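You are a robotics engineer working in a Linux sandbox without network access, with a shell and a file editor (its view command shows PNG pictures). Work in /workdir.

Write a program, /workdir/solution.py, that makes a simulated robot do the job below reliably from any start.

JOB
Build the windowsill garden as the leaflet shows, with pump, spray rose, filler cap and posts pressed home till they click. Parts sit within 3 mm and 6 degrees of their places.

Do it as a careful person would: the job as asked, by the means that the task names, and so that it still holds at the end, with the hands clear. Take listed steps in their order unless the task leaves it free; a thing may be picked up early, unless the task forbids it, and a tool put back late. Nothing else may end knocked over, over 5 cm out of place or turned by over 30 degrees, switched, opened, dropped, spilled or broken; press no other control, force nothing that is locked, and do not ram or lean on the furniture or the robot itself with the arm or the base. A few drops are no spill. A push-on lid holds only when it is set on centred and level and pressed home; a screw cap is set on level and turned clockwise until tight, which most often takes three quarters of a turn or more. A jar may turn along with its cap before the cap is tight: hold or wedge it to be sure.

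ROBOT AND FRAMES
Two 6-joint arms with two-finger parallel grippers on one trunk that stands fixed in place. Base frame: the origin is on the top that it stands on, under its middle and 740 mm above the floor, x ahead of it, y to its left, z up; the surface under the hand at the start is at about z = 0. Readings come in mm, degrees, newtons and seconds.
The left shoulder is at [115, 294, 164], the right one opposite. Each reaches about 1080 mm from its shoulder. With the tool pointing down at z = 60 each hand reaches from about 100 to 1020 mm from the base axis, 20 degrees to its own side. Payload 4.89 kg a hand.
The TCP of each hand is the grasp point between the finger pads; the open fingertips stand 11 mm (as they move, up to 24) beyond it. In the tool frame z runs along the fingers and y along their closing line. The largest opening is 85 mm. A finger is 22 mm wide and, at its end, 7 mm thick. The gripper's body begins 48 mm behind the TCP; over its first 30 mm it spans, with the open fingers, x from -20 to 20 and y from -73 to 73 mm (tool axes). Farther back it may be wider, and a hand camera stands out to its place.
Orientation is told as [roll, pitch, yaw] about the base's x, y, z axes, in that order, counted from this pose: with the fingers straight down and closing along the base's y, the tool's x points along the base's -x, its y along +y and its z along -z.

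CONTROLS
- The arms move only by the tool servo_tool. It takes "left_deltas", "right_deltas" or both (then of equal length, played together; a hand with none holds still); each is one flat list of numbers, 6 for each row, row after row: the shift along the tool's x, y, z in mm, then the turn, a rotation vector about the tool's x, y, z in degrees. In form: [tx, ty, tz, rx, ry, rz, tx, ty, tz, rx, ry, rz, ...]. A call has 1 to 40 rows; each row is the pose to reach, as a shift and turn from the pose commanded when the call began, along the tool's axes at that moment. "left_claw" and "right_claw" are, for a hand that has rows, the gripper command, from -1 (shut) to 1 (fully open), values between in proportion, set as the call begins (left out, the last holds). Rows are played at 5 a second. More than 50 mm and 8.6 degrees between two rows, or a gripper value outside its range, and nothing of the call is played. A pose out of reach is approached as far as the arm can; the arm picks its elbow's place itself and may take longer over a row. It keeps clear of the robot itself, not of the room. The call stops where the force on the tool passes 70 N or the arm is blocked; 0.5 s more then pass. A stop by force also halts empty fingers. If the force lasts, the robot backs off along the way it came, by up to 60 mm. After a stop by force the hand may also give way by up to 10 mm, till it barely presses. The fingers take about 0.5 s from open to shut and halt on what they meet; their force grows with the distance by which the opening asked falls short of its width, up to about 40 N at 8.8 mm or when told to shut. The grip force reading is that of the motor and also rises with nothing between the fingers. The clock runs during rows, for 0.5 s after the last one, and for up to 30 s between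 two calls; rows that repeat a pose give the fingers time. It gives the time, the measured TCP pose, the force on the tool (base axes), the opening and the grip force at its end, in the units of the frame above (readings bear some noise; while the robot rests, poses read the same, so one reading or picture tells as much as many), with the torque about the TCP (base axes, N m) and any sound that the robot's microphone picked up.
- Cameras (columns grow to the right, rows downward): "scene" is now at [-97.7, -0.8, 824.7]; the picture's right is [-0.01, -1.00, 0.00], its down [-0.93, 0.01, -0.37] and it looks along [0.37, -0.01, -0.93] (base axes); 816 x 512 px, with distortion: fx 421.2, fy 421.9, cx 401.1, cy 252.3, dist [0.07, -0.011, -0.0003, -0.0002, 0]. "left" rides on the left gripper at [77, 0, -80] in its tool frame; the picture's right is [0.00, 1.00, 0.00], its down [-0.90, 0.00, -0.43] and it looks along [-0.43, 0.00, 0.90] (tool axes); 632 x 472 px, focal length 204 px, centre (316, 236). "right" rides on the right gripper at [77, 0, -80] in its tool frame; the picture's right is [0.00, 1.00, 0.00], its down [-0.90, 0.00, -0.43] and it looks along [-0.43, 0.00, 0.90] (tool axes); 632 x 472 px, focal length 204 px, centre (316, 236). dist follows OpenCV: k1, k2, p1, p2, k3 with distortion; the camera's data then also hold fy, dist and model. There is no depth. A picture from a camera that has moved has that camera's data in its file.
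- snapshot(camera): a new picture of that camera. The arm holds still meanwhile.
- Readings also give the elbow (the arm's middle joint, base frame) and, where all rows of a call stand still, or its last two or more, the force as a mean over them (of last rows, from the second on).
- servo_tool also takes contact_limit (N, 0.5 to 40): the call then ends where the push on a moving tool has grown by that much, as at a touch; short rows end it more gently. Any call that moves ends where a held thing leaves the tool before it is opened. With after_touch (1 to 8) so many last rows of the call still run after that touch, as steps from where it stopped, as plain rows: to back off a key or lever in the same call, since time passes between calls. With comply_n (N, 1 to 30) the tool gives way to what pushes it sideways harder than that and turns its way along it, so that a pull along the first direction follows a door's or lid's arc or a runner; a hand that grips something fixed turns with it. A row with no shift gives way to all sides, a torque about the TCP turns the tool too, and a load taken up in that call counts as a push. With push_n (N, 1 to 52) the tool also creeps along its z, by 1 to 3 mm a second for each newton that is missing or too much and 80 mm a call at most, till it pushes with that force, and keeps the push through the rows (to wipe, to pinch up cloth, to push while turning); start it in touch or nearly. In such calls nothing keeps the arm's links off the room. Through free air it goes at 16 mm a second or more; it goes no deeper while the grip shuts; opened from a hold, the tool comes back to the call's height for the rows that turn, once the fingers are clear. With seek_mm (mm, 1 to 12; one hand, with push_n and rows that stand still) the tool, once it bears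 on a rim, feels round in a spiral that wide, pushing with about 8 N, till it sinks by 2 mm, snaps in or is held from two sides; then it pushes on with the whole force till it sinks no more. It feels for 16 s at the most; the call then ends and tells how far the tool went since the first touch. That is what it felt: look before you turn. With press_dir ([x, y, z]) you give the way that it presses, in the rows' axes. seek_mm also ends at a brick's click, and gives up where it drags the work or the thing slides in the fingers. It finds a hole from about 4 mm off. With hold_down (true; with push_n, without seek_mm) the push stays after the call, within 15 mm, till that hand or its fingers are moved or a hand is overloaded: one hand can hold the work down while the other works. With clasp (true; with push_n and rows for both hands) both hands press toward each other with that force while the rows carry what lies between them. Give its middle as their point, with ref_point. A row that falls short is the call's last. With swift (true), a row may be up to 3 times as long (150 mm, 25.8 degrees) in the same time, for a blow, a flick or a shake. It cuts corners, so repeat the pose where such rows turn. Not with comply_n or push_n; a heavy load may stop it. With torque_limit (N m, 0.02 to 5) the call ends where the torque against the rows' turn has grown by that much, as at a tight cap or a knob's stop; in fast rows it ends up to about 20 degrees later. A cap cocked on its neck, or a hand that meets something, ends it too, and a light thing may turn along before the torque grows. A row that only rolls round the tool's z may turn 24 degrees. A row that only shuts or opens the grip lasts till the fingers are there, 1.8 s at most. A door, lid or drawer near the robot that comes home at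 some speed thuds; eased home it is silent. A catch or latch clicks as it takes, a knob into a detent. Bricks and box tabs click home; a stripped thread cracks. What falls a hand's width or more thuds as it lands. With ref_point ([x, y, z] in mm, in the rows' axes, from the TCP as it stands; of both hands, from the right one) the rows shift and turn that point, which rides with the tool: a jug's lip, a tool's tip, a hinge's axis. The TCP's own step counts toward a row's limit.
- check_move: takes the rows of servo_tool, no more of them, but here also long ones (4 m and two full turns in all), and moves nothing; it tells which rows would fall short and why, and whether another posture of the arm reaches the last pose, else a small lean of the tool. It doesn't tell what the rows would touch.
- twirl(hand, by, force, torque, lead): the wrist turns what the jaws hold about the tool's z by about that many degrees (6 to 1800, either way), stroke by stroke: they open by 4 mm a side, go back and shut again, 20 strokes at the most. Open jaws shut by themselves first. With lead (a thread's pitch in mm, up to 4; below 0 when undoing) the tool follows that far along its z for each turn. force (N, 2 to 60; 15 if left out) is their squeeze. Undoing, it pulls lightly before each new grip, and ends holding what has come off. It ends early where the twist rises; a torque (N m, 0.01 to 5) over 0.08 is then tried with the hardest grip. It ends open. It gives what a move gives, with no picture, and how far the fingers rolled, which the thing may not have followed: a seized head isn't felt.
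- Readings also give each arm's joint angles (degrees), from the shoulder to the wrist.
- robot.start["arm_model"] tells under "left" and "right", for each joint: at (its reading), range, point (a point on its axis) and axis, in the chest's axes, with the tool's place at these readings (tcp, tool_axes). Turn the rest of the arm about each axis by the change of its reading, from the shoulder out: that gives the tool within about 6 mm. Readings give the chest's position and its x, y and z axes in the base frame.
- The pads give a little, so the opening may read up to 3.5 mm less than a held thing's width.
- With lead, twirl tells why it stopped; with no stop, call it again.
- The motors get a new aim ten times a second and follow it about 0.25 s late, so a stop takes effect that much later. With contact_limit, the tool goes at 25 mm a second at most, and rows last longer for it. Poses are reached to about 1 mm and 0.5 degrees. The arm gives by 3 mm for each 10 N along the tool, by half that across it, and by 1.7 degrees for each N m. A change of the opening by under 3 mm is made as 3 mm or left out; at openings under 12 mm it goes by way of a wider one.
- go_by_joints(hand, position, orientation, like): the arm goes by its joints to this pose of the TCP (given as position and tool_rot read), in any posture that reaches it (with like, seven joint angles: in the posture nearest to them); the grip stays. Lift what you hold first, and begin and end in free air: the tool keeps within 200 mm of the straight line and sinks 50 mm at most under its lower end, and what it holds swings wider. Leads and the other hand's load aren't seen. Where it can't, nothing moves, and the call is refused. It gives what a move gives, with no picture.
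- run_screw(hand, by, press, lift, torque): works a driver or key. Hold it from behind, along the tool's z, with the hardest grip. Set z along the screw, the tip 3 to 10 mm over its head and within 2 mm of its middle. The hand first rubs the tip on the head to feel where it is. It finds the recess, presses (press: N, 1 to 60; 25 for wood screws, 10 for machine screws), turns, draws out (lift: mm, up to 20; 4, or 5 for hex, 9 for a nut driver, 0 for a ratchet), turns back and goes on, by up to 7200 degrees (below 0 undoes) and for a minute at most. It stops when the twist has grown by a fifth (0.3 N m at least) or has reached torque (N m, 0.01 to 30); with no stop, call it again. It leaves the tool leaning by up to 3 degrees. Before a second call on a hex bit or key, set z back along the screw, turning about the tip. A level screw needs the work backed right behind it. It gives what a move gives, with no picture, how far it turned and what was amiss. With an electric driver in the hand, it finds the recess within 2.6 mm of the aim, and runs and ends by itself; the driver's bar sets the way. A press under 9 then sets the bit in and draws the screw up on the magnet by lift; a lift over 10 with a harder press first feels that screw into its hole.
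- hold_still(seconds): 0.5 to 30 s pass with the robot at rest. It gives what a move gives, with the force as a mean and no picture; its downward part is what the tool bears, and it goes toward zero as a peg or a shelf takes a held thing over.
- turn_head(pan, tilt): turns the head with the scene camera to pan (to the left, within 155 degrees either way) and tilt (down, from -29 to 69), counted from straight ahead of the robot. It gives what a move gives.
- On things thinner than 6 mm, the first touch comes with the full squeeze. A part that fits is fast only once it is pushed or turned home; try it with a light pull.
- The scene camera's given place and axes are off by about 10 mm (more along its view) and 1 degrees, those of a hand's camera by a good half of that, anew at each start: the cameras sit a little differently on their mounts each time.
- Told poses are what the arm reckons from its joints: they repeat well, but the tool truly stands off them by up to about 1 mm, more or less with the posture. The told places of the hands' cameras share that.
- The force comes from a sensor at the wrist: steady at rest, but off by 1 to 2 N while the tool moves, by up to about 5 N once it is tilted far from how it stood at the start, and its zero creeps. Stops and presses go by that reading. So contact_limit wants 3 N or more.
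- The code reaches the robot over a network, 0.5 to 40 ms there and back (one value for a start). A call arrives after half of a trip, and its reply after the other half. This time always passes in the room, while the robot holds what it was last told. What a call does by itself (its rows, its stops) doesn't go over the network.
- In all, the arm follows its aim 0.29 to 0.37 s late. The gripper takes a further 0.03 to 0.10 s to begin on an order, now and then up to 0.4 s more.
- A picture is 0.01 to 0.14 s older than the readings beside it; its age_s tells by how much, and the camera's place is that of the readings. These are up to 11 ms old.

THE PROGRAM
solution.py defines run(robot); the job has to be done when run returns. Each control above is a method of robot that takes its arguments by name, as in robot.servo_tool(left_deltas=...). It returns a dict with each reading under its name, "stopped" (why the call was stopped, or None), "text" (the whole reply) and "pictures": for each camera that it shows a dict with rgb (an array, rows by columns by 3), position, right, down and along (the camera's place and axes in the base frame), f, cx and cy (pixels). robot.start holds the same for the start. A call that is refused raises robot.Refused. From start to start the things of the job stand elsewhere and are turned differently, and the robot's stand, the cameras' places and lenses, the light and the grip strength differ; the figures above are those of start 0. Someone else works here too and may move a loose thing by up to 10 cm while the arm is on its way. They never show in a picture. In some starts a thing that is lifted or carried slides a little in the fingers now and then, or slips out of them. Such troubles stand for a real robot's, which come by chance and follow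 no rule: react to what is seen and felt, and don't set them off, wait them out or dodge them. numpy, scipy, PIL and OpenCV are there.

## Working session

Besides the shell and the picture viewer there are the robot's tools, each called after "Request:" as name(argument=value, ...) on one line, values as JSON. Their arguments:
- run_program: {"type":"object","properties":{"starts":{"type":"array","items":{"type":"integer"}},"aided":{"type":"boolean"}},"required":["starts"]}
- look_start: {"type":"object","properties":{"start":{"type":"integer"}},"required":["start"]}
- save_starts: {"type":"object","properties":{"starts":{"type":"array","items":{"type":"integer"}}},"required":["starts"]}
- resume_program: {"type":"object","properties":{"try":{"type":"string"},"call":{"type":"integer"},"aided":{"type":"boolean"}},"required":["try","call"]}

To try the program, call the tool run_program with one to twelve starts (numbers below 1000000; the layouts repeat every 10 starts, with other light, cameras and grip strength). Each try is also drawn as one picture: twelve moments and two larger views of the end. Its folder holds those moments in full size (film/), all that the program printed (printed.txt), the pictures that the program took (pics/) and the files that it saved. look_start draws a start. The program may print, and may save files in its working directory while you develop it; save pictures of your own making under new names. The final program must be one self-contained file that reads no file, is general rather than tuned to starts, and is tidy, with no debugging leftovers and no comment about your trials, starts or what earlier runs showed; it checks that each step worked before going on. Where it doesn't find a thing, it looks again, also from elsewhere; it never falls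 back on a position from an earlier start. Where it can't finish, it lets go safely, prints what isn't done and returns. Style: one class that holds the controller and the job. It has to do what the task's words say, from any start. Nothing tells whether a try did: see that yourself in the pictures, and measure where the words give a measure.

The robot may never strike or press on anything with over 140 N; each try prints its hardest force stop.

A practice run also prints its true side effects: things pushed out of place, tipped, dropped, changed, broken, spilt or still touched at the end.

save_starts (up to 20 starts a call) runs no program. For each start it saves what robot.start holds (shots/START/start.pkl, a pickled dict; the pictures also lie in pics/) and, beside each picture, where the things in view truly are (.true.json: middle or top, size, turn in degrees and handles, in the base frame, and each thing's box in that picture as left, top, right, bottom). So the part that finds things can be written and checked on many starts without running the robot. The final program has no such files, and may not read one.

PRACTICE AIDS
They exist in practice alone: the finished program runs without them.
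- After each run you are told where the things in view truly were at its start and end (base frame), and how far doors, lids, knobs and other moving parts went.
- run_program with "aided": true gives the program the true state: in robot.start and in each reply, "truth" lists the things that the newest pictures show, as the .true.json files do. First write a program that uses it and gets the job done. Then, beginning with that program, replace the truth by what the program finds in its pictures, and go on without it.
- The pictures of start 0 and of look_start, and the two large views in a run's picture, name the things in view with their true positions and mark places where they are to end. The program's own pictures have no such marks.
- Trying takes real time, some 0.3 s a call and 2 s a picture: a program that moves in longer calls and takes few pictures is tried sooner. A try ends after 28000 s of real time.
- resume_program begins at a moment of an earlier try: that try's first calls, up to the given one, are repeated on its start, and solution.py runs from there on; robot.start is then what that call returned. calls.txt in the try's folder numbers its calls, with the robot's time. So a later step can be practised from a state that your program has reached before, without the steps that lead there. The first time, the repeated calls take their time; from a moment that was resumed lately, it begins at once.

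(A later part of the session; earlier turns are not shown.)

```bash
cd /workdir && cat src/70_handle*; cat dev/harness.py dev/build.sh dev/brief.py dev/f.sh; cat solution.py
```

```text
    # ------------------------------------------------------------------ taking and placing

    def look(self, hand):
        """A picture for the work at hand; older ones are dropped, as things may have moved since."""
        self.views = self.views[-2:]
        return self.snap(hand)

    def confirm(self, thing, views):
        """Fits a loose thing to fresh pictures, and counts it as lost if they don't show it."""
        pose, score = self.settle(views, thing.pose, thing.form, thing)
        if score < SURE - 0.1:
            self.lose(thing)
            return False
        thing.pose = pose
        return True

    def check_around(self, view, target):
        """Makes sure of the small parts near a place, and looks for those that have gone missing."""
        for thing in list(self.things):
            if (thing.kind in SMALL_PARTS and thing.seat is None and thing is not self.carried
                    and 1 < norm(thing.pose[:2, 3] - target[:2]) < 150 and self.witnesses([view], thing.pose, thing.form, thing)):
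                self.confirm(thing, [view])
        if self.ghosts:
            places = self.free_places(5, 6)
            self.find_small(places[norm(places[:, :2] - target[:2]) < 220], SMALL_PARTS, False)

    def take(self, thing, plan):
        """Grips and lifts a thing; False if it is not where the plan has it."""
        hand, before, opening = plan.hand, thing.pose, plan.width + PLAY
        if not (self.park(self.other(hand), plan.beside) and self.travel(hand, shift(z=HOVER) @ plan.tool)):
            return False
        self.set_opening(hand, opening)
        self.views = []
        above = self.look(hand)
        self.check_around(above, thing.pose[:3, 3])
        if not self.confirm(thing, [above]):
            return False
        tool = thing.pose @ inverse(before) @ plan.tool
        if np.isinf(self.effort(hand, tool[None], opening, self.obstacles(thing), plan.beside)[0]):
            return False
        self.glide(hand, shift(z=HOVER - 10) @ tool)
        if self.glide(hand, tool, 5, contact_limit=4) or not self.confirm(thing, [above, self.look(hand)]):
            self.glide(hand, shift(z=HOVER) @ tool)
            return False
        tool = thing.pose @ inverse(before) @ plan.tool
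        self.glide(hand, tool, 2)
        self.set_opening(hand, plan.width - SQUEEZE.get(thing.kind, 10))
        self.carried = thing
        self.glide(hand, shift(z=12) @ tool, 4)
        self.glide(hand, shift(z=HOVER) @ tool, 15)
        self.check_grip(thing, plan, self.look(hand))
        return True

    def check_grip(self, thing, plan, view):
        """Measures how a part sits in the fingers, in which it may have slid."""
        if self.state[plan.hand + '_gripper_force'] < 3:
            raise InterruptedError('the hand is empty')
        expected = view.tool @ plan.held
        firm = self.fit([view], expected, thing.form, (0.6, 0.3, 0, 0, 0, 0.4), (3, 1.5), [thing], view.tool)
        slid = self.fit([view], expected, thing.form, (4, 0.3, 4, 0, 6, 0.4), (10, 7, 4, 2.5, 1.5), [thing], view.tool)
        moved = norm(carry(slid[0], thing.form.skin) - carry(firm[0], thing.form.skin)).max()
        thing.pose = slid[0] if moved > 2.5 and slid[1] > firm[1] + 0.05 else firm[0]
        plan.held = inverse(view.tool) @ thing.pose

    def register(self, view):
        """Fits the garden so far to a picture, so that it stands where this arm reckons it from here."""
        base = next((deck for deck in self.all_of('deck') if deck.seat is not None), self.tank)
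        pose, support = self.fit([view], base.pose, base.form, (2, 2, 1, 0, 0, 1), (4, 2.5, 1.5), [base])
        change = pose @ inverse(base.pose)
        for thing in self.things:
            if thing.seat is not None:
                thing.pose = change @ thing.pose
        return support > 0.4

    def sight_seat(self, view, host, seat):
        """Where a part is to end, by the edges of its host that lie close to that place."""
        self.register(view)
        form, local = SimpleNamespace(**vars(host.form)), inverse(host.seat) @ seat
        form.edges = form.edges[norm(form.edges[:, :2] - local[:2, 3]) < 30]
        return self.fit([view], host.pose, form, (0.7, 0.7, 0, 0, 0, 0), (3, 1.5), [host])[0] @ local

    def carry_to(self, thing, plan):
        """Brings a held thing over the place it is to go."""
        load = np.c_[carry(plan.held, thing.form.skin), np.full(len(thing.form.skin), 2.0)]
        hovers = np.array([shift(z=height) @ plan.end @ inverse(plan.held) for height in range(25, 200, 5)])
        joints = self.postures(plan.hand, hovers)
        hovers, joints = hovers[np.isfinite(joints).all(1)], joints[np.isfinite(joints).all(1)]
        if not len(hovers):
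            return False
        gaps = self.clearance(plan.hand, joints, self.obstacles(), plan.width, load, PART_HEIGHT, plan.beside)
        return self.travel(plan.hand, hovers[np.minimum(gaps, TRAVEL_MARGIN + 2).argmax()], load)

    def let_go(self, thing, plan):
        hand = plan.hand
        thing.pose, self.carried = self.tool(hand) @ plan.held, None
        self.set_opening(hand, plan.width + RELEASE)
        self.glide(hand, shift(z=20) @ self.aim[hand], 7)
        self.glide(hand, shift(z=HOVER - 35) @ self.aim[hand])

    def set_down(self, thing, plan):
        """Sets a held thing on the table, for a new grip."""
        hand = plan.hand
        view = self.look(hand)
        self.check_around(view, plan.end[:3, 3])
        self.check_grip(thing, plan, view)
        self.glide(hand, shift(z=10) @ plan.end @ inverse(plan.held), 12)
        self.check_grip(thing, plan, self.look(hand))
        self.lower(hand, plan.end @ inverse(plan.held), 3, 3)
        self.let_go(thing, plan)
        thing.pose = shift(*(thing.pose - plan.end)[:2, 3]) @ plan.end

    def lower(self, hand, tool, entry, limit):
        """Lowers the hand toward a pose until it bears, slowly where it may meet a rim; tells how high it got."""
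        heights = np.r_[entry + 3:entry - 3:-1.0, entry - 3:3:-3.0, min(3, entry - 3):-BEYOND:-1.0]
        self.glide(hand, shift(z=entry + 3) @ tool, 5)
        self.play(hand, [shift(z=height) @ tool for height in heights], contact_limit=limit)
        return (self.tool(hand) - tool)[2, 3]

    def feel_in(self, hand, tool, kind):
        """Lowers a held part into its seat; where it lands on a rim, it is tried again a little to the side."""
        for x, y in PROBES:
            spot = shift(*(x * tool[:3, 0] + y * tool[:3, 1])[:2]) @ tool
            if self.lower(hand, spot, ENTRY[kind], 4) < max(ENTRY[kind] - 3.5, 2.2):
                return True
            self.glide(hand, shift(z=3) @ self.aim[hand], 3)
        return False

    def press(self, hand, force, way=20.0):
        """Pushes down until the hand bears with that force; tells whether something snapped in."""
        self.heard = ''
        if force > 38:
            self.glide(hand, shift(z=(38 - force) * 0.4) @ self.aim[hand], 1.0)
        self.glide(hand, shift(z=-way) @ self.aim[hand], 0.8, contact_limit=min(force, 38))
        return 'snap' in self.heard or 'click' in self.heard

    def insert(self, thing, plan, host):
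        """Lines a held part up with its seat and lowers it in; those that click are pressed home."""
        hand, kind, seat = plan.hand, thing.kind, inverse(self.tank.pose) @ plan.end
        for height in (ENTRY[kind] + 25, ENTRY[kind] + 6, None):
            view = self.look(hand)
            self.check_grip(thing, plan, view)
            end = self.sight_seat(view, host, seat)
            tool = end @ inverse(plan.held)
            if height:
                self.glide(hand, shift(z=height) @ tool, 10)
        self.heard = ''
        if not self.feel_in(hand, tool, kind):
            return False
        if kind in CLICKING and 'snap' not in self.heard:
            self.press(hand, 28)
        self.let_go(thing, plan)
        thing.seat, thing.pose = seat, end
        view = self.look(hand)
        self.register(view)
        thing.pose, support = self.fit([view], thing.pose, thing.form, (2, 2, 2, 1, 1, 1), (4, 2.5, 1.5), [thing])
        return True

    def recover(self, hand):
        """After a part has left the fingers: lifts the hand, and looks at where the part and its neighbours are."""
        thing, self.carried = self.carried, None
        below = np.r_[self.tool(hand)[:2, 3], 15.0]
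        thing.pose = shift(*below[:2])
        self.lose(thing)
        self.glide(hand, shift(z=max(170 - self.tool(hand)[2, 3], 0)) @ self.aim[hand])
        self.set_opening(hand, FULL_OPENING)
        self.views = []

    def install(self, kind, host_kind, place):
        """One step of the leaflet."""
        for _ in range(10):
            seat = self.tank.pose @ shift(*place)
            host = min(self.all_of(host_kind), key=lambda thing: norm(thing.pose[:3, 3] - seat[:3, 3]))
            if self.missing(kind) and kind in SMALL_PARTS:
                self.hunt([kind], True)
            loose = [thing for thing in self.all_of(kind) if thing.seat is None]
            options = [(plan, thing) for thing in loose for plan in [self.choose(thing, seat)] if plan]
            if not options:
                return False
            plan, thing = min(options, key=lambda option: option[0].cost)
            try:
                if not self.take(thing, plan):
                    continue
                if not self.carry_to(thing, plan):
                    return False
                if plan.seated:
                    return self.insert(thing, plan, host)
                self.set_down(thing, plan)
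            except InterruptedError:
                self.recover(plan.hand)
        return False
import sys, os; sys.path.insert(0,'/workdir/dev')
os.environ.setdefault('OMP_NUM_THREADS','1'); os.environ.setdefault('OPENBLAS_NUM_THREADS','1')
import pickle, time, resource
from garden import *
import garden as G
cv2.setNumThreads(1)
class Counter:
    """counts robot calls and remembers the newest truth"""
    def __init__(s,robot): s._r=robot; s.n=0; s.truth=None; s.start=robot.start; s.Refused=robot.Refused; s.f=open('replies.txt','w')
    def __getattr__(s,name):
        f=getattr(s._r,name)
        def call(**k):
            s.n+=1; r=f(**k); s.truth=r.get('truth',s.truth)
            if name not in('snapshot',): print('#',s.n,name,{a:(b if not a.endswith('deltas') else (len(b)//6,b[-6:])) for a,b in k.items()},'\n',r.get('text'),file=s.f,flush=True)
            return r
        return call
class Rec(GardenBuilder):
    def __init__(s,robot):
        super().__init__(Counter(robot)); s.nviews=0; s.t0=time.time(); s.tag=''; s.logf=open('log.txt','w'); s.vf=open('views.seq','wb')
    def log(s,*a):
        print(f"[{s.robot.n} t{s.state['time']:.0f}]",*[np.round(x,2) if isinstance(x,(float,np.floating,np.ndarray)) else x for x in a],file=s.logf,flush=True)
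    def snap(s,hand):
        v=super().snap(hand); v.truth=s.robot.truth; v.tag=s.tag; v.time=s.state['time']; v.index=s.nviews; v.call=s.robot.n; s.nviews+=1
        d=dict(vars(v)); d['maps']={}; d['rgb']=None; d['things']=[(t.kind,t.pose.copy()) for t in s.things]; d['mount']=dict(s.mount); pickle.dump(d,s.vf); s.vf.flush(); return v
    def dump(s,name='state.pkl'):
        pickle.dump(dict(mount=s.mount,tone=s.table_tone,things=[{k:v for k,v in vars(t).items() if k!='form'} for t in s.things],call=s.robot.n,state={k:v for k,v in s.state.items() if k!='pictures'}),open(name,'wb'))
    def restore(s,path):
        d=pickle.load(open(path,'rb')); restore(s,d)
    def usage(s):
        u=resource.getrusage(resource.RUSAGE_SELF); return f"sim {s.state['time']:.0f}s real {time.time()-s.t0:.0f}s cpu {u.ru_utime:.0f}s mem {u.ru_maxrss//1024}MB calls {s.robot.n} pics {s.nviews}"
def restore(s,d):
    s.mount=d['mount']; s.table_tone=d['tone']; s.things=[SimpleNamespace(form=SHAPES[t['kind']],**t) for t in d['things']]
    s.tank=s.all_of('tank')[0]; s.table=s.all_of('table')[0]
def short(x):
    if isinstance(x,SimpleNamespace):
        if hasattr(x,'kind'): return f"<{x.kind} {x.pose[:3,3].round(1)}>"
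        if hasattr(x,'rgb'): return f"v{getattr(x,'index','?')}"
        if hasattr(x,'held'): return f"[{x.hand} c{x.cost:.1f} {'seat' if x.seated else 'relay'} w{x.width} held{untwist(inverse(DOWNWARD)@x.held).round(1)} end{x.end[:3,3].round(0)}]"
        return 'ns'
    if isinstance(x,np.ndarray): return str(untwist(x).round(2)) if x.shape==(4,4) else (str(x.round(1)) if x.size<=6 else f'arr{x.shape}')
    if isinstance(x,(float,np.floating)): return f'{x:.2f}'
    if isinstance(x,(list,tuple)): return '('+' '.join(short(y) for y in x[:6])+')'
    return str(x)
def traced(name):
    f=getattr(GardenBuilder,name)
    def w(s,*a,**k):
        d=s.depth=getattr(s,'depth',0)+1; old=s.tag; s.tag=name if name!='look' else old
        r='RAISED'
        try: r=f(s,*a,**k)
        finally: s.depth=d-1; s.tag=old; s.log('  '*d+name,*[short(x) for x in a],'->',short(r))
        return r
    setattr(Rec,name,w)
np.set_printoptions(suppress=True,linewidth=200)
for n in ('install take confirm check_grip register carry_to set_down insert hunt find_small look_at lose find_large find_workplace press wiggle verify recover relocate lower feel_in sight_seat').split():
    if hasattr(GardenBuilder,n): traced(n)
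_fit=GardenBuilder.fit
def fit(s,views,pose,form,*a,**k):
    r=_fit(s,views,pose,form,*a,**k)
    if s.tag in('check_grip','register','insert','confirm','verify','sight_seat'):
        kind=[n for n in SHAPES if SHAPES[n] is form]; ax=a[3] if len(a)>3 else k.get('axes',np.eye(4))
        d=ax[:3,:3].T@(carry(r[0],[form.middle])[0]-carry(pose,[form.middle])[0]); rot=ax[:3,:3].T@untwist(r[0]@inverse(pose))[3:]
        s.log('  '*(s.depth+1)+'fit',*kind,short(views),'moved',d,rot,'sup',r[1])
    return r
Rec.fit=fit
_play=GardenBuilder.play
def play(s,hand,poses,opening=None,**o):
    r=_play(s,hand,poses,opening,**o); e=s.tool(hand)[:3,3]-poses[-1][:3,3]
    if r or o or opening is not None or norm(e)>1.5: s.log('  '*(getattr(s,'depth',0)+1)+'play',hand[0],len(poses),opening,o,'err',e,'F',s.force(hand),'gap',s.opening(hand),s.state[hand+'_gripper_force'],(r or '')[29:75] or r or '',s.state.get('heard') or '')
    return r
Rec.play=play
def job(robot,first=0,last=99,resume=None,cls=Rec):
    g=cls(robot)
    if resume: g.restore(resume)
    else:
        ok=g.survey(); print('survey',ok,g.usage(),[k for k in SHAPES if g.missing(k)])
    for k,step in list(enumerate(STEPS))[first:last]:
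        g.dump(f'state{k}.pkl'); g.log('STEP',k,*step)
        if not g.install(*step): print('FAILED step',k,step); break
        for t in g.robot.truth or []:
            c=carry(inverse(g.tank.pose),[t['centre']])[0]
            if t['name'].split()[-1]==step[0] and norm(c[:2]-step[2][:2])<25: g.log('TRUTH',t['name'],c,t['foot_top_z'],'tilt',t['tilt'],'yaw',wrap(t['yaw']-heading(g.tank.pose)))
    g.dump(); print(g.usage())
#!/bin/bash
cd /workdir; cat src/[0-9]*.py > dev/garden.py; python3 -m py_compile dev/garden.py; wc -l dev/garden.py
import re,sys,glob
for r in sys.argv[1:]:
    p=r if '/' in r else sorted(glob.glob(f'/workdir/runs/{r}*'))[0]; out=[]; print('==',p.split('/')[-1])
    cur='survey'
    for l in open(p+'/log.txt'):
        m=re.match(r'\[(\d+) t(\d+)\] +(\S+) ?(.*)',l)
        if not m: continue
        n,t,w,rest=m.groups(); res=rest.split('-> ')[-1].strip()
        if w=='STEP': print(cur); cur=f'[{n} t{t}] '+' '.join(rest.split()[:2])+':'
        elif w=='take': cur+=' take'+re.search(r'\[(left|right) c([\d.]+) (\w)',rest).expand(r'(\1 \2\3)').replace('left','L').replace('right','R')+('' if res=='True' else '='+res)
        elif w=='lower': cur+=' '+res[:4]
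        elif w=='press': cur+=' press'+rest.split()[1]+'='+res[0]
        elif w=='play' and 'snap' in rest: cur+=' SNAP'
        elif w=='play' and re.search('thud|crack|reach|blocked|left the|force on the tool passed',rest): cur+=' !'+re.search('thud|crack|reach|blocked|left the|passed',rest).group()
        elif w in('lose','recover','hunt','relocate','verify','find_large','find_workplace','mend','slide'): cur+=f' {w}'+(re.search(r'\w+',rest).group().join('()') if w in('lose','hunt','find_large') else '')+('' if res=='None' else '='+res[:1])
        elif w=='look_at': cur+='.' if res!='None' else '?'
        elif w in('insert','carry_to','feel_in') and res!='True': cur+=f' {w}={res}'
        elif w=='TRUTH': cur+=' | '+re.sub(r'\s+',' ',rest.split('[',1)[1].strip())
        elif w=='NOTE': cur+=' <'+rest.strip()+'>'
    print(cur)
f () 
{ 
    awk -v a=$2 -v b=$3 '{n=substr($1,2)+0} n>=a&&n<=b' $1/log.txt | sed -E 's/\[(left|right) c[0-9.]+ (seat|relay) w[0-9.]+ (held[^]]*\]) end[^]]*\]\]/\3/; s/ +/ /g; s/-?0\. /0 /g' | cut -c1-${4:-190}
}
import sys; sys.path.insert(0,'/workdir/dev')
from harness import *
def run(robot): job(robot)
```

```bash
cd /workdir && cat dev/meas.py; cat dev/t14.py; cat dev/t16.py; cat dev/mkbench.py; cat dev/t8.py
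```

```text
import sys; sys.path.insert(0,'/workdir/dev')
import garden as G, numpy as np, pickle, cv2
from garden import *
NS=SimpleNamespace
def views_from_log(path,start):
    st=pickle.load(open(f'/workdir/shots/{start}/start.pkl','rb')); g=GardenBuilder(NS(start=st)); V=[]
    for l in pickle.load(open(path,'rb')):
        h=l['hand']; g.state=dict(st); g.state[h+'_position']=l['pos']; g.state[h+'_tool_rot']=l['rot']; g.state[h+'_joint angles']=l['q']
        V.append(g.make_view(h,l['pic']))
    return g,V
def draw(g,view,items,scale=3,pad=15,size=None,match=True):
    """crop around the items [(pose,form)] with the outline drawn"""
    ms=[g.match_edges(view,p,f,1.5) for p,f in items]; uv=np.concatenate([g.project(view,carry(p,m.points)) for (p,f),m in zip(items,ms)])
    if len(uv)==0: uv=np.array([[316.,236]])
    lo=np.maximum(uv.min(0)-pad,0).astype(int); hi=np.minimum(uv.max(0)+pad,[632,472]).astype(int)
    if size: scale=min(size[0]/(hi-lo)[0],size[1]/(hi-lo)[1])
    im=cv2.resize(view.rgb[lo[1]:hi[1],lo[0]:hi[0],::-1],None,fx=scale,fy=scale,interpolation=cv2.INTER_CUBIC); im=((im/255.)**0.75*255).astype(np.uint8)
    w=np.concatenate([m.weight*np.exp(-0.5*m.offset**2) for m in ms])
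    for a,b in zip(uv,w): cv2.circle(im,tuple((((a-lo+0.5)*scale-0.5)*8).astype(int)),10,(255,0,0) if b>0.5 else (0,0,255),-1,cv2.LINE_AA,3)
    im=im[::-1,::-1]
    if size:
        o=np.zeros((size[1],size[0],3),np.uint8); o[:im.shape[0],:im.shape[1]]=im[:size[1],:size[0]]; im=o
    return np.ascontiguousarray(im)
def sheet(ims,cols,path='/workdir/dev/m1.png'):
    ims=list(ims)
    while len(ims)%cols: ims.append(ims[0]*0)
    cv2.imwrite(path,np.vstack([np.hstack(ims[r:r+cols]) for r in range(0,len(ims),cols)]))
def joint(g,items,hands=(),reaches=(6,4,3,2,1.5,1.5),verbose=True):
    """items: dict(views, pose, make(dims)->form, dims, dsig, spread). Frees camera mounts of hands. dims are linearised numerically."""
    for reach in reaches:
        M=[]
        for it in items:
            d=np.array(it['dims'],float); f=it['make'](*d)
            for v in it['views']:
                m=g.match_edges(v,it['pose'],f,reach)
                if len(m.points)==0: continue
                eye=carry(inverse(it['pose']),[g.camera(v)[:3,3]])[0]
                def allpts(ff):
                    ff=NS(**vars(ff)); ff.blocks=np.array([drum(1,-900,-899)]); return g.outline(ff,eye)[:,:3]
                A=allpts(f); idx=norm(m.points[:,None]-A[None]).argmin(1); D=[]
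                for k in range(len(d)):
                    for eps in (1e-3,-1e-3):
                        e=d.copy(); e[k]+=eps; B=allpts(it['make'](*e))
                        if len(B)==len(A): break
                    D.append((B-A)[idx]/eps if len(B)==len(A) else 0*m.points)
                M.append((it,m,m.points.copy(),np.array(D).reshape(len(d),len(idx),3)))
        def unpack(x):
            k=0; mo={h:g.mount[h] for h in HANDS}; out={}
            for h in hands: mo[h]=g.mount[h]@twist(x[k:k+6]*[10,10,10,1,1,1]); k+=6
            for it in items:
                fr=shift(*it['pose'][:3,3]); n=len(it['dims'])
                out[id(it)]=(fr@twist(x[k:k+6]*it['spread'])@inverse(fr)@it['pose'],x[k+6:k+6+n]*it['dsig']); k+=6+n
            return mo,out
        def res(x):
            mo,out=unpack(x); r=[x]
            for it,m,P,D in M:
                pose,dd=out[id(it)]; m.points=P+np.tensordot(dd,D,1); r.append(g.misfit(m,pose,m.view.told@mo[m.view.hand],0.3*reach))
            return np.concatenate(r)
        x=least_squares(res,np.zeros(6*len(hands)+sum(6+len(it['dims']) for it in items)),max_nfev=15).x
        mo,out=unpack(x); g.mount=mo
        for it in items: it['pose'],dd=out[id(it)]; it['dims']=np.array(it['dims'])+dd
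    if verbose:
        for h in hands: print(h,untwist(g.mount[h]).round(2))
        for it in items: print(it['name'],it['pose'][:3,3].round(1),round(heading(it['pose']),2),np.round(it['dims'],2))
def load(path):
    d=pickle.load(open(path,'rb')); st=dict(d['state']); st['pictures']={}
    g=GardenBuilder(NS(start=st)); g.saved=d
    return g,d['views']
def truth(V):
    T={}
    for v in V:
        for t in (v.truth or []): T[(t['name'],round(t['centre'][0]/8),round(t['centre'][1]/8))]=t
    return list(T.values())
def ortho(g,V,frame,xr,yr,step,z=0,best=True):
    X,Y=np.meshgrid(np.arange(*xr,step),np.arange(*yr,step)[::-1]); P=carry(frame,np.c_[X.ravel(),Y.ravel(),np.full(X.size,z)]).reshape(X.shape+(3,))
    acc=np.zeros(X.shape+(3,)); W=np.zeros(X.shape)
    for v in V:
        px=g.project(v,P); ok=g.uncovered(v,px); d=P-g.camera(v)[:3,3]; w=ok*(300/norm(d))**8
        acc+=g.sample(v.rgb,px)*w[...,None]; W+=w
    return ((acc/np.maximum(W,1e-12)[...,None]/255)**0.8*255).astype(np.uint8)[:,:,::-1].copy()
import glob
def run_dir(r): return r if '/' in str(r) else sorted(glob.glob(f'/workdir/runs/{r}*'))[0]
def loadrun(r,state='state.pkl',only=None):
    import harness
    r=run_dir(r); V=[]; f=open(r+'/views.seq','rb'); P=sorted([p for p in glob.glob(r+'/pics/*.png') if '/000_' not in p],key=lambda p:int(p.split('/')[-1].split('_')[0]))
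    while True:
        try: d=pickle.load(f)
        except EOFError: break
        v=NS(**d)
        if only is None or only(v): v.rgb=cv2.imread(P[len(V)])[:,:,::-1].copy()
        V.append(v)
    d=pickle.load(open(r+'/'+state,'rb')); g=GardenBuilder(NS(start=d['state'])); harness.restore(g,d)
    return g,V
from meas import *
import re
def inhand(run):
    """first in-hand view of each take: (kind, view index, nominal held)"""
    out=[]; L=open(run_dir(run)+'/log.txt').read().split('\n')
    for i,l in enumerate(L):
        if re.match(r'\[\d+ t\d+\] +take ',l) and l.endswith('True'):
            m=re.search(r'check_grip <(\w+) .*held\[([^]]*)\].* v(\d+)',L[i-1]); held=DOWNWARD@twist(np.array(m.group(2).split(),float))
            out.append((m.group(1),int(m.group(3)),held))
    return out
if __name__=='__main__':
  ims=[]
  for run in sys.argv[1:]:
    g,V=loadrun(run); seen={}
    for kind,i,held in inhand(run):
        if kind in('deck','bar') or seen.get(kind,0)>=(2 if kind=='pump' else 1): continue
        seen[kind]=seen.get(kind,0)+1
        v=V[i]; ims.append(draw(g,v,[(v.tool@held,SHAPES[kind])],size=(280,280),pad=8))
  sheet(ims,5)
from meas import *
B=pickle.load(open('bench.pkl','rb')); f=SHAPES['dome']
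def prof(g,v,pose,form,along_px):
    edges=g.outline(form,carry(inverse(pose),[g.camera(v)[:3,3]])[0]); edges=edges[g.in_sight(v,carry(pose,edges[:,:3]),g.screens(v))]
    px=g.project(v,carry(pose,edges[:,:3])); al=g.project(v,carry(pose,edges[:,:3]+edges[:,3:]))-px; al/=np.maximum(norm(al),1e-6)[:,None]; ac=al[:,::-1]*[-1,1]
    off=np.arange(-7,7.1,0.5); P=px[:,None,None]+ac[:,None,None]*off[:,None,None]+al[:,None,None]*np.array(along_px)[:,None]
    pr=g.sample(g.contrast(v),P).mean(2); lev=pr[...,0].mean(1,keepdims=True)+40
    return norm(pr[:,2:]-pr[:,:-2])/lev,off[1:-1]
def scores(g,W,pose):
    out=[]
    for alp in ([-1.2,0,1.2],[-3,-1.5,0,1.5,3]):
      R=[prof(g,v,pose,f,alp) for v in W]; S=np.concatenate([r[0] for r in R]); off=R[0][1]
      if not len(S): return [0]*6
      near=S[:,np.abs(off)<=1].max(1); b=np.median(S,1); far=S[:,np.abs(off)>=2.5].max(1); q=np.percentile(S[:,np.abs(off)>=2],60,axis=1)
      out+=[(near**2/(near**2+(2.5*b)**2+0.006**2)).sum()/(len(S)+3),np.clip((near-1.3*q)/(0.6*near+0.004),0,1).sum()/(len(S)+3),np.clip((near/(far+0.002)-0.7)/0.7,0,1).sum()/(len(S)+3)]
    return out
TT=[];FF=[];T1=[]
for run,st,n,T,F in B:
    g,V=loadrun(run,st,only=lambda v:v.call<=n); V=[v for v in V if v.call<=n]; g.things=[t for t in g.things if t.kind!='dome']
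    for L,O in((T,TT),(F,FF)):
        for pose in L:
            W=g.witnesses(V,pose,f)
            if not W or norm(g.camera(W[0])[:3,3]-pose[:3,3])>CLOSE: continue
            p,s=g.settle(W,pose,f); O.append([s]+scores(g,W,p))
            if O is TT:
                for v in W: p,s=g.settle([v],pose,f); T1.append([s]+scores(g,[v],p))
for name,O in(('true',TT),('true1',T1),('false',FF)): print(name,len(O)); print(np.percentile(O,[0,10,50,90,100],axis=0).round(2))
from meas import *
B=[]
for run in ('013_start5','013_start13','013_start0','010_start3','009_start1','009_start6'):
  st='state0.pkl' if run[:3]!='009' else 'state.pkl'
  g,V=loadrun(run,st,only=lambda v:v.index<43); n=pickle.load(open(run_dir(run)+'/'+st,'rb'))['call']; V=[v for v in V if v.call<=n]
  g.things=[t for t in g.things if t.kind!='dome']; T=[t['centre'] for t in truth(V) if 'dome' in t['name']]
  f=SHAPES['dome']; places=g.free_places(5,6); F=[]
  for st_ in f.stances[:2]:
    rating=g.hints(V,f,st_,places)
    for k in range(14):
        p=places[rating.argmax()]; rating[norm(places-p)<30]=0
        if min(norm(p[:2]-np.array(c[:2])) for c in T)>45:
            sc,_,pose=g.identify(V,'dome',[st_],p)
            if pose is not None: F.append(pose)
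  B.append((run,st,n,[shift(*c[:2]) for c in T],F)); print(run,len(T),len(F),flush=True)
pickle.dump(B,open('bench.pkl','wb'))
from meas import *
import time
for r in sys.argv[1:]:
    if r.startswith('008'):
        g,V=load(f'/workdir/runs/{r}/views.pkl'); g.views=V; assert g.find_workplace(); g.look_at=lambda *a,**k:print('LOOK'); g.find_posts(g.find_large('holder')); g.find_large('bar')
    else:
        g,V=loadrun(r); g.views=V=V[:18]; g.things=[t for t in g.things if t.kind not in SMALL_PARTS]
    T=truth(V); places=g.free_places(5,6); t0=time.time(); print(r)
    for k in SMALL_PARTS:
        F=[(a,c) for a,b,c in sorted(g.sightings(V,k,places,SHAPES[k].stances[k=="pump":][:1]),key=lambda o:-o[0]) if b==k]; out=[]
        for sc,p in F[:SHAPES[k].count+2]:
            c=carry(p,[SHAPES[k].middle])[0]; d=min((norm(c[:2]-t['centre'][:2]),t['name'].split()[-1]) for t in T)
            out.append(f"{sc*100:.0f}:"+((f"{d[0]:.1f}" if d[1]==k else d[1][:3]) if d[0]<25 else 'x'))
        print(' ',k,*out,end=';')
    print(f'{time.time()-t0:.0f}s')
```

```bash
cd /workdir && ls runs/013_start0 runs/013_start0/film; python3 dev/brief.py 013_start0 013_start13 013_start5; df -h . | tail -1; nproc
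```

```text
runs/013_start0:
calls.txt
film
film.png
log.txt
pics
printed.txt
replies.txt
solution.py
state.pkl
state0.pkl
state1.pkl
state10.pkl
state11.pkl
state12.pkl
state13.pkl
state14.pkl
state15.pkl
state16.pkl
state17.pkl
state18.pkl
state19.pkl
state2.pkl
state3.pkl
state4.pkl
state5.pkl
state6.pkl
state7.pkl
state8.pkl
state9.pkl
views.seq

runs/013_start0/film:
00_0s.png
01_38s.png
02_83s.png
03_133s.png
04_220s.png
05_310s.png
06_387s.png
07_535s.png
08_660s.png
09_910s.png
10_1064s.png
11_1196s.png
== 013_start0
survey find_workplace=T find_large(holder)=<.......... find_large(bar)=<.... hunt(rose)=T
[73 t191] 0 pump: take(L 17.4r) -3.0 take(L 2.4s) 2.08 press28=F | 0.04 0.21 27.25] [7.0, 47.0] tilt 0 yaw 0.37
[130 t298] 1 rose: take(L 2.9s) 16.6 17.2 15.9 17.3 17.0 16.3 16.0 17.2 17.2 15.3 6.65 SNAP press28=T | -0.41 0.21 47.24] [34.0, 59.0] tilt 0 yaw -43.58
[191 t375] 2 deck: take(L 2.5s) 0.25 | 0.15 0.61 76.98] [61.0, 93.0] tilt 0 yaw 0.26
[221 t415] 3 cap: take(L 3.9s) 1.54 SNAP press28=T
[252 t459] 4 dipstick: take(R 5.5s) 49.5 | -1. -43.9 52.92] [18.0, 87.0] tilt 0 yaw 166.39
[283 t502] 5 basket: take(L 4.6s) -0.5 | -97.72 -33.02 61.7 ] [39.0, 85.0] tilt 0 yaw 100.39
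[314 t549] 6 basket: take(L 4.1s) 1.71 | -98.62 33.16 61.65] [39.0, 85.0] tilt 0 yaw 162.46
[344 t589] 7 basket: take(L 4.0s) -0.8 | 97.85 -32.81 61.85] [39.0, 85.0] tilt 0 yaw 145.06
[374 t632] 8 basket: take(L 5.8s) 1.71 | 98.07 33.21 62.11] [39.0, 85.0] tilt 0 yaw 37.3
[404 t674] 9 pod: take(L 3.7s) 4.76 | -99.04 -31.83 73.81] [42.0, 106.0] tilt 0 yaw 163.5
[434 t714] 10 pod: take(L 3.8s) 18.5 | -97.01 31.68 73.62] [42.0, 106.0] tilt 0 yaw 52.38
[464 t752] 11 pod: take(L 4.3s) 4.76 | 97.79 -32.61 74.48] [42.0, 106.0] tilt 0 yaw 60.32
[494 t793] 12 pod: take(R 7.4s) 21.4 | 99.2 32.71 74.76] [42.0, 106.0] tilt 0 yaw -172.71
[525 t839] 13 dome: take(L 2.5s) -0.1 | -98.53 -32.53 94.68] [73.0, 116.0] tilt 0 yaw -142.57
[556 t885] 14 dome: take(L 2.9s) 12.8 2.29 | -98.53 34.32 94.74] [73.0, 116.0] tilt 0 yaw 87.41
[589 t930] 15 dome: take(L 4.2s) -0.0 | 98.61 -33.5 95.29] [73.0, 116.0] tilt 0 yaw -89.78
[619 t968] 16 dome: take(R 5.6s) 2.48 | 96.56 32.61 95.24] [73.0, 116.0] tilt 0 yaw -145.76
[650 t1014] 17 post: take(L 2.2s) 26.8 26.9 26.6 26.6 0.19 SNAP press28=T
[694 t1081] 18 post: take(L 1.8s) 27.3 27.5 27.0 27.0 27.1 0.59 SNAP press28=T
[740 t1142] 19 bar: take(R 2.9s) -0.0 | -0.7 0.04 180.51] [172.0, 188.0] tilt 0 yaw -179.65
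== 013_start13
survey find_workplace=T find_large(holder)=<.......... find_large(bar)=<............... !reach.. hunt(rose)=F
[117 t348] 0 pump: take(L 16.1r) 0.12 take(L 2.2s) 17.3 17.5 17.4 17.2 16.4 16.6 17.0 16.2 16.8 16.3 16.2 16.0 16.2 16.1 16.0 15.8 feel_in=False insert=False
== 013_start5
survey find_workplace=T find_large(holder)=<............ !reach.. !reach.... find_large(bar)............... !reach.. hunt(rose)=F
[155 t534] 0 pump: take(L 20.4r) -1.2 take(L 16.7r) 0.51 take(L 2.5s) 1.99 SNAP press28=T | -0.26 -0.52 26.24] [6.0, 46.0] tilt 0 yaw 0.29
[236 t671] 1 rose: take(L 2.0s) 17.4 17.6 15.5 16.2 17.3 15.9 15.6 16.7 17.0 SNAP 6.18 | -0.1 -0.2 47.35] [34.0, 59.0] tilt 0 yaw -126.75
[293 t744] 2 deck: take(L 2.3s) 0.25 | 0.23 0.28 77.48] [61.0, 93.0] tilt 0 yaw 0.36
[323 t783] 3 cap: take(L 3.5s) 2.30 SNAP press28=T | -0.12 44.1 83.12] [74.0, 92.0] tilt 0 yaw 57.2
[354 t827] 4 dipstick: take(R 7.4s) -0.4 | -0.11 -43.53 52.96] [18.0, 87.0] tilt 0 yaw -86.86
[385 t875] 5 basket: take(R 4.1s) 1.28 | -98.58 -32.18 61.96] [39.0, 85.0] tilt 0 yaw 169.13
[415 t915] 6 basket: take(R 4.2s) 1.56 | -98.91 32.94 61.86] [39.0, 85.0] tilt 0 yaw 121.96
[445 t958] 7 basket: take(L 4.4s) -0.4 | 98.11 -32.63 62.58] [39.0, 85.0] tilt 0 yaw -4.15
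[476 t1006] 8 basket: take(L 4.0s) 1.70 | 98.45 34.32 61.78] [39.0, 85.0] tilt 0 yaw -23.0
[506 t1049] 9 pod: take(L 3.8s) 19.4 | -96.96 -32.59 74.46] [42.0, 106.0] tilt 0 yaw 133.39
[536 t1088] 10 pod: take(L 4.4s) 20.5 | -97.07 31.3 74.15] [42.0, 106.0] tilt 0 yaw 117.22
[566 t1126] 11 pod: take(L 3.8s) 12.9 | 98.31 -33.33 74.46] [42.0, 106.0] tilt 0 yaw -153.8
[596 t1168] 12 pod: take(L 11.5r) 7.00 take(L 3.2s) 2.54 | 98.34 34.74 74.16] [42.0, 106.0] tilt 0 yaw 154.2
[651 t1248] 13 dome:............. hunt(dome)=F !reach lose(dome) take(L 1.8s)=False......... !reach. !reach... hunt(dome)=F lose(dome) take(L 2.2s)=False.............. hunt(dome)=F take(L 2.3s) 10.7 2.48 | -99.03 -33.54 95.3 ] [73.0, 116.0] tilt 0 yaw 128.36
[830 t1792] 14 dome:?..... hunt(dome)=T lose(dome) take(L 2.2s)=False. !reach.. hunt(dome)=T lose(dome) take(L 2.1s)=False............ hunt(dome)=F lose(dome) take(L 17.6r)=False... hunt(dome)=T lose(dome) take(L 2.1s) 2.08 | -98.46 32.59 95.1 ] [73.0, 116.0] tilt 0 yaw 78.27
[947 t2097] 15 dome:............ hunt(dome)=F lose(dome) take(R 21.0r)=False.....? hunt(dome)=T lose(dome) take(L 2.5s)=False. hunt(dome)=T lose(dome) take(L 16.5r)=False... hunt(dome)=T take(R 29.3r) 1.07 take(R 22.6r) 0.33 take(R 23.1r) 0.03 lose(dome) take(R 23.1r)=False hunt(dome)=T take(L 16.8r) 1.01 lose(dome) take(L 1.8s)=False............ hunt(dome)=F
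/dev/vda        252G  2.1G   80G   3% /
2
```

View /workdir/start0/pics/000_scene.png

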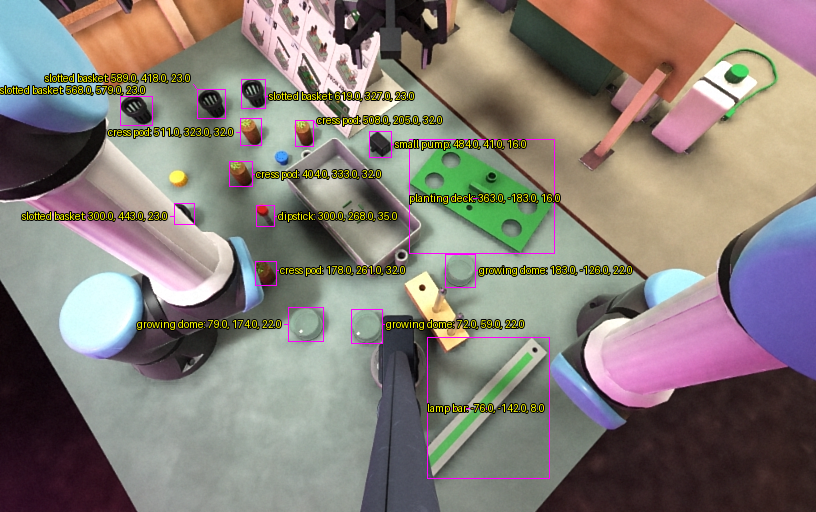

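View /workdir/runs/013_start0/film.png

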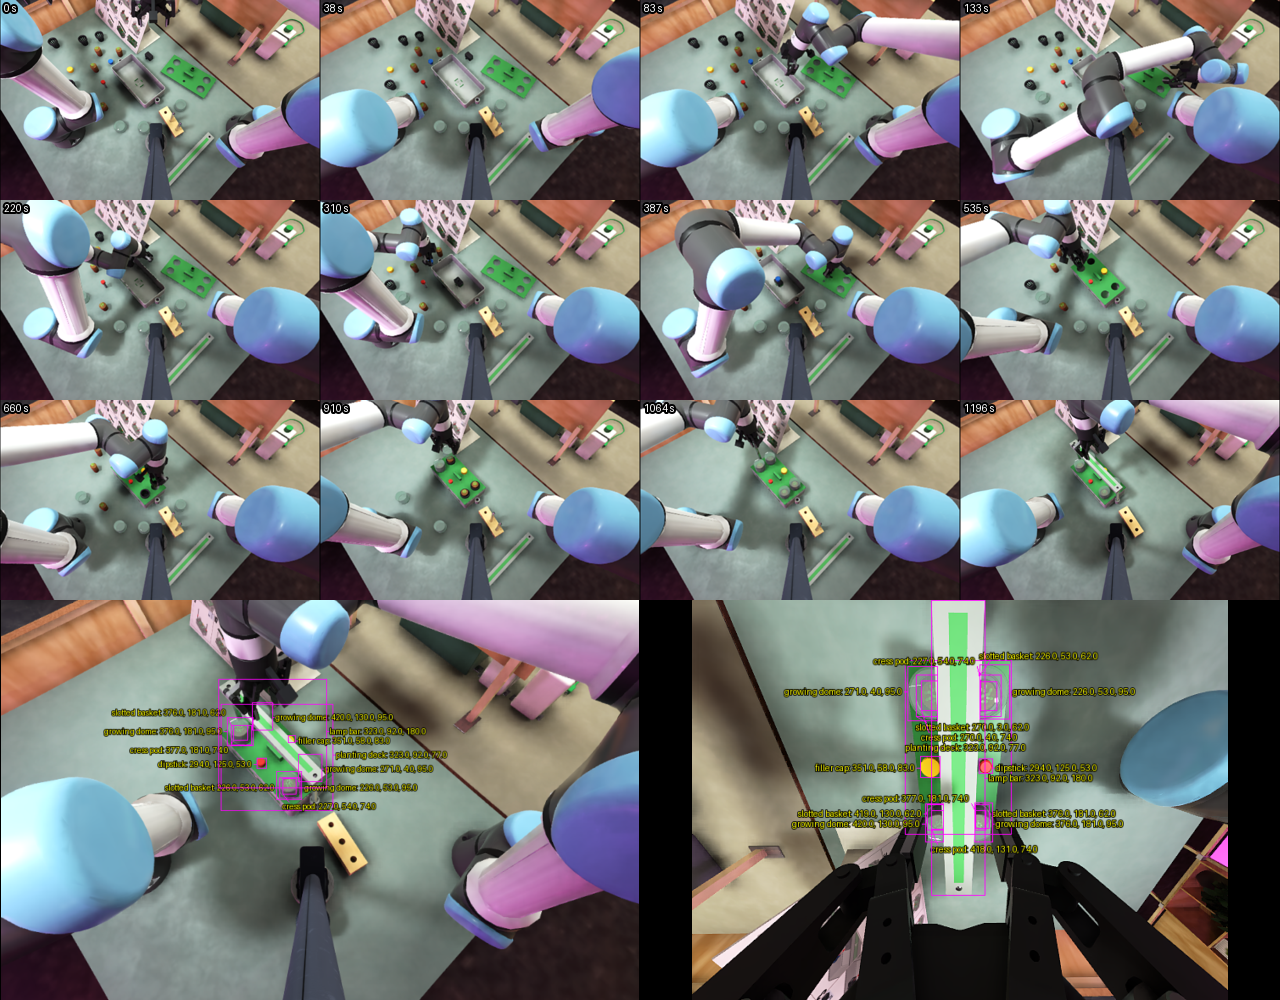

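```bash
cd /workdir/runs && . ../dev/f.sh; f 013_start0 73 132 200; cat 013_start0/printed.txt
```

```text
[73 t191] look_at [299.4 444.6 30 ] 230 -> v21
[73 t191] find_small arr(36382, 3) (rose dipstick cap pod basket pump) False -> ()
[73 t191] hunt (rose dipstick cap pod basket pump) -> True
[73 t191] STEP 0 pump tank (0, 0, 6)
[75 t210] play l 3 58.0 {} err [-1.15 -0.39 -0.36] F [ 1.77 0.3 -0.02] gap 58.5 0.1 
[77 t211] fit pump (v22) moved [ 0.7 -0.14 0 ] [0 0 1.58] sup 0.75
[77 t211] confirm <pump [498.5 25.5 15.4]> (v22) -> True
[79 t216] play l 18 None {'contact_limit': 4} err [ 0.26 -0.04 0.44] F [ 1.8 0.4 -0.4] gap 58.5 0.1 
[81 t217] fit pump (v22 v23) moved [0 0.01 0 ] [ 0 0 -0.01] sup 0.64
[81 t217] confirm <pump [498.5 25.5 15.4]> (v22 v23) -> True
[83 t220] play l 3 34 {} err [0.16 0.05 0.64] F [ 1.67 -0.14 0.25] gap 44.0 34.2 
[87 t224] fit pump (v24) moved [-0.23 -0.17 0 ] [0 0 -0.06] sup 0.75
[87 t224] fit pump (v24) moved [ 0.76 0.34 -1.67] [0 2.07 0.22] sup 0.78
[87 t224] check_grip <pump [498.4 25.3 110.4]> held[ 15. -0.2 -23.6 46.7 -46.7 -80.9] v24 -> None
[87 t224] take <pump [498.4 25.3 110.4]> held[ 15. -0.2 -23.6 46.7 -46.7 -80.9] -> True
[89 t237] play l 56 None {} err [-0.01 -3.07 -0.84] F [-1.5 -1.6 1.2] gap 44.0 34.7 
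[89 t237] carry_to <pump [498.4 25.3 110.4]> held[ 15. -0.2 -23.6 46.7 -46.7 -80.9] -> True
[91 t238] fit pump (v25) moved [ 0.09 -0.17 0 ] [ 0 0 0.05] sup 0.69
[91 t238] fit pump (v25) moved [-1.73 0.11 2.83] [ 0 -4.16 0.27] sup 0.79
[91 t238] check_grip <pump [-365.9 120.8 81.5]> held[ 17.2 -0.1 -25.5 49.8 -50 -79.8] v25 -> None
[94 t242] fit pump (v26) moved [-0.22 0.16 0 ] [0 0 0.1] sup 0.75
[94 t242] fit pump (v26) moved [ 0.01 0.12 -0.32] [ 0 -0.29 0.1 ] sup 0.75
[94 t242] check_grip <pump [-365.5 123.3 9.9]> held[ 17.4 0 -25.5 49.8 -50.1 -79.9] v26 -> None
[96 t246] play l 14 None {'contact_limit': 3} err [ 0.17 -0.11 3.94] F [-2.3 -2. 2.3] gap 44.0 34.5 : the force on the tool changed by as much as 
[96 t246] lower left [-373.77 110.11 26.76 -113.45 -65.91 -71.33] 3 3 -> -3.06
[97 t247] play l 3 52.0 {} err [0 0 0.] F [-2.39 -1.72 1.84] gap 52.1 0.1 
[99 t250] set_down <pump [-365.7 123.3 0 ]> held[ 17.4 0 -25.5 49.8 -50.1 -79.9] -> None
[101 t256] play l 3 58.0 {} err [-0.45 0.49 0.22] F [ 0.24 -0.28 0.19] gap 58.0 0.0 
[103 t257] fit pump (v27) moved [-1.48 -2.32 0 ] [ 0 0 -0.59] sup 0.75
[103 t257] confirm <pump [-367.2 121. 0 ]> (v27) -> True
[105 t262] play l 19 None {'contact_limit': 4} err [ 0.33 -0.59 0.02] F [ 1.1 -0.4 -0.1] gap 58.0 0.0 
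[107 t263] fit pump (v27 v28) moved [0.05 0.06 0 ] [0 0 0.03] sup 0.74
[107 t263] confirm <pump [-367.2 121. 0 ]> (v27 v28) -> True
[109 t266] play l 3 34 {} err [0.18 0.65 0.32] F [ 0.22 -0.38 0.15] gap 44.0 35.8 
[113 t271] fit pump (v29) moved [-0.25 0.04 0 ] [0 0 0.2] sup 0.64
[113 t271] fit pump (v29) moved [-1.61 0.2 2.44] [ 0 0.5 -0.05] sup 0.73
[113 t271] check_grip <pump [-368. 120 92.1]> held[ 1.5 0.2 -34.5 -0.4 0.4 -90 ] v29 -> None
[113 t271] take <pump [-368. 120 92.1]> held[ 1.5 0.2 -34.5 -0.4 0.4 -90 ] -> True
[114 t278] play l 31 None {} err [-0.28 -1.52 -0.81] F [ 0.3 0.1 -0.8] gap 44.0 35.5 
[114 t278] carry_to <pump [-368. 120 92.1]> held[ 1.5 0.2 -34.5 -0.4 0.4 -90 ] -> True
[116 t279] fit pump (v30) moved [0.12 0.11 0 ] [0 0 -0.03] sup 0.68
[116 t279] fit pump (v30) moved [ 0.83 0.01 -0.52] [0 -4.46 0.06] sup 0.7
[116 t279] check_grip <pump [321.4 89.9 85.4]> held[ 1.4 0.3 -34.5 -0.4 0.4 -89.9] v30 -> None
[116 t279] fit tank (v30) moved [ 0.39 -0.18 -0.11] [ 0 0 -0.] sup 0.83
[116 t279] register v30 -> True
[116 t279] fit (v30) moved [0 0 0.] [ 0 0 -0.] sup 0.0
[116 t279] sight_seat v30 <tank [322. 91.1 -0.1]> [0 0 6. 0 0 0.] -> [ 321.98 91.11 5.89 0 0 -139.45]
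[119 t282] fit pump (v31) moved [-0.03 -0.04 0 ] [0 0 -0.1] sup 0.56
[119 t282] fit pump (v31) moved [ 1.26 -0.36 -1.34] [0 -4.61 -0.08] sup 0.68
[119 t282] check_grip <pump [321.6 91.4 38.7]> held[ 1.2 0 -33.2 3.2 -3.2 -89.8] v31 -> None
[119 t282] fit tank (v31) moved [-0.25 -0.18 0.09] [0 0 0.02] sup 0.82
[119 t282] register v31 -> True
[119 t282] fit (v31) moved [0 0 0.] [ 0 0 -0.] sup 0.0
[119 t282] sight_seat v31 <tank [321.7 90.9 0 ]> [0 0 6. 0 0 0.] -> [ 321.74 90.95 5.98 0 0 -139.43]
[122 t284] fit pump (v32) moved [-0.52 0.62 0 ] [ 0 0 0.17] sup 0.63
[122 t284] fit pump (v32) moved [-0.53 0.6 0.03] [ 0 -0.07 0.2 ] sup 0.63
[122 t284] check_grip <pump [322.6 90.6 17.3]> held[ 1.7 0.6 -33.2 3.2 -3.2 -90 ] v32 -> None
[122 t284] fit tank (v32) moved [ 0.37 0.21 -0.05] [0 0 0.04] sup 0.84
[122 t284] register v32 -> True
[122 t284] fit (v32) moved [0 0 0.] [ 0 0 -0.] sup 0.0
[122 t284] sight_seat v32 <tank [322.2 91.2 -0.1]> [0 0 6. 0 0 0.] -> [ 322.15 91.19 5.93 0 0 -139.39]
[124 t288] play l 17 None {'contact_limit': 4} err [-0.42 0.37 9.08] F [ 0 -0.7 0.5] gap 44.0 34.9 : the force on the tool changed by as much as 
[124 t288] lower left [ 322.12 90.33 39.12 -73.62 -160.15 -2.65] 6 4 -> 2.08
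[124 t288] feel_in left [ 322.12 90.33 39.12 -73.62 -160.15 -2.65] pump -> True
[125 t291] play l 26 None {'contact_limit': 28} err [ 0.9 -0.7 19. ] F [-1.1 0.8 6. ] gap 44.0 35.8 : the force on the tool changed by as much as 
[125 t291] press left 28 -> False
[126 t294] play l 3 52.0 {} err [0 0 0.2] F [ 0.26 -0.44 0.03] gap 52.1 0.0 
[127 t295] play l 4 None {} err [-0.9 0.5 -1.2] F [ 0.1 -0.5 -0.4] gap 52.1 0.0 
[128 t296] play l 4 None {} err [-1.2 0.7 -1.1] F [ 0.3 -0.8 -0.4] gap 52.1 0.0 
[130 t298] fit tank (v33) moved [-1.28 0.98 -0.18] [0 0 0.02] sup 0.84
[130 t298] register v33 -> True
[130 t298] fit pump (v33) moved [ 0.71 -0.91 -0.79] [-0.5 0.99 0.02] sup 0.8
[130 t298] insert <pump [321.4 91.2 5. ]> held[ 1.7 0.6 -33.2 3.2 -3.2 -90 ] <tank [320.9 92.2 -0.3]> -> True
[130 t298] install pump tank (0 0 6) -> True
[130 t298] TRUTH small pump [ 0.04 0.21 27.25] [7.0, 47.0] tilt 0 yaw 0.37
[130 t298] STEP 1 rose pump (0, 0, 34)
[132 t302] play l 3 42.0 {} err [ 0.66 -0.34 0.03] F [ 0.12 -0.11 -0.54] gap 42.0 0.1 
survey True sim 191s real 276s cpu 81s mem 434MB calls 73 pics 22 []
sim 1196s real 1737s cpu 109s mem 434MB calls 772 pics 167
```

```bash
cd /workdir/runs && for r in 013_start0 013_start5; do grep -B1 -E "^\[[0-9]+ t[0-9]+\] +lower " $r/log.txt | grep -v '^--' | paste - - | sed -E 's/ +/ /g' | awk '{print}' | sed -E "s/None \{'contact_limit': [0-9]+\}//; s/: the force on the tool changed by as much as/STOP/; s/lower (left|right) \[[^]]*\]/L/; s/\[[0-9]+ t[0-9]+\] L/L/" | grep -E " L (56|44|34) " | cut -c1-140; done; grep -h "out of reach" 013_start5/log.txt 013_start13/log.txt | sed -E 's/ +/ /g' | cut -c1-120
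```

```text
[72 t202] play l 65 None {} err [ 2.32 -0.45 -4.59] F [-1.2 0.3 0.6] gap 85.1 0.1 out of reach 
[79 t229] play l 35 None {} err [ 0.61 2.47 -3.19] F [-0.3 1. 0.5] gap 85.1 0.1 out of reach 
[149 t519] play l 35 None {} err [0.09 4.94 3.57] F [-0.5 0.5 -0.2] gap 85.1 0.1 out of reach 
[693 t1393] play l 42 None {} err [ 2.59 -1.64 10.18] F [-0.7 0.1 0.6] gap 41.6 0.1 out of reach 
[729 t1509] play r 41 None {} err [ 1.45 -5.19 -6.67] F [-0.1 -1.2 0.4] gap 57.3 0.1 out of reach 
[734 t1528] play r 54 None {} err [ 1.06 -4.84 -2.94] F [ 0.5 -2. -0.4] gap 57.3 0.1 out of reach 
[855 t1865] play l 68 None {} err [179.78 522.2 455.54] F [-0.1 -1.7 0.3] gap 69.7 0.1 out of reach 
[110 t327] play r 35 None {} err [2.4 2.76 2.83] F [ 0.7 1.4 -0.5] gap 85.2 0.1 out of reach 
```

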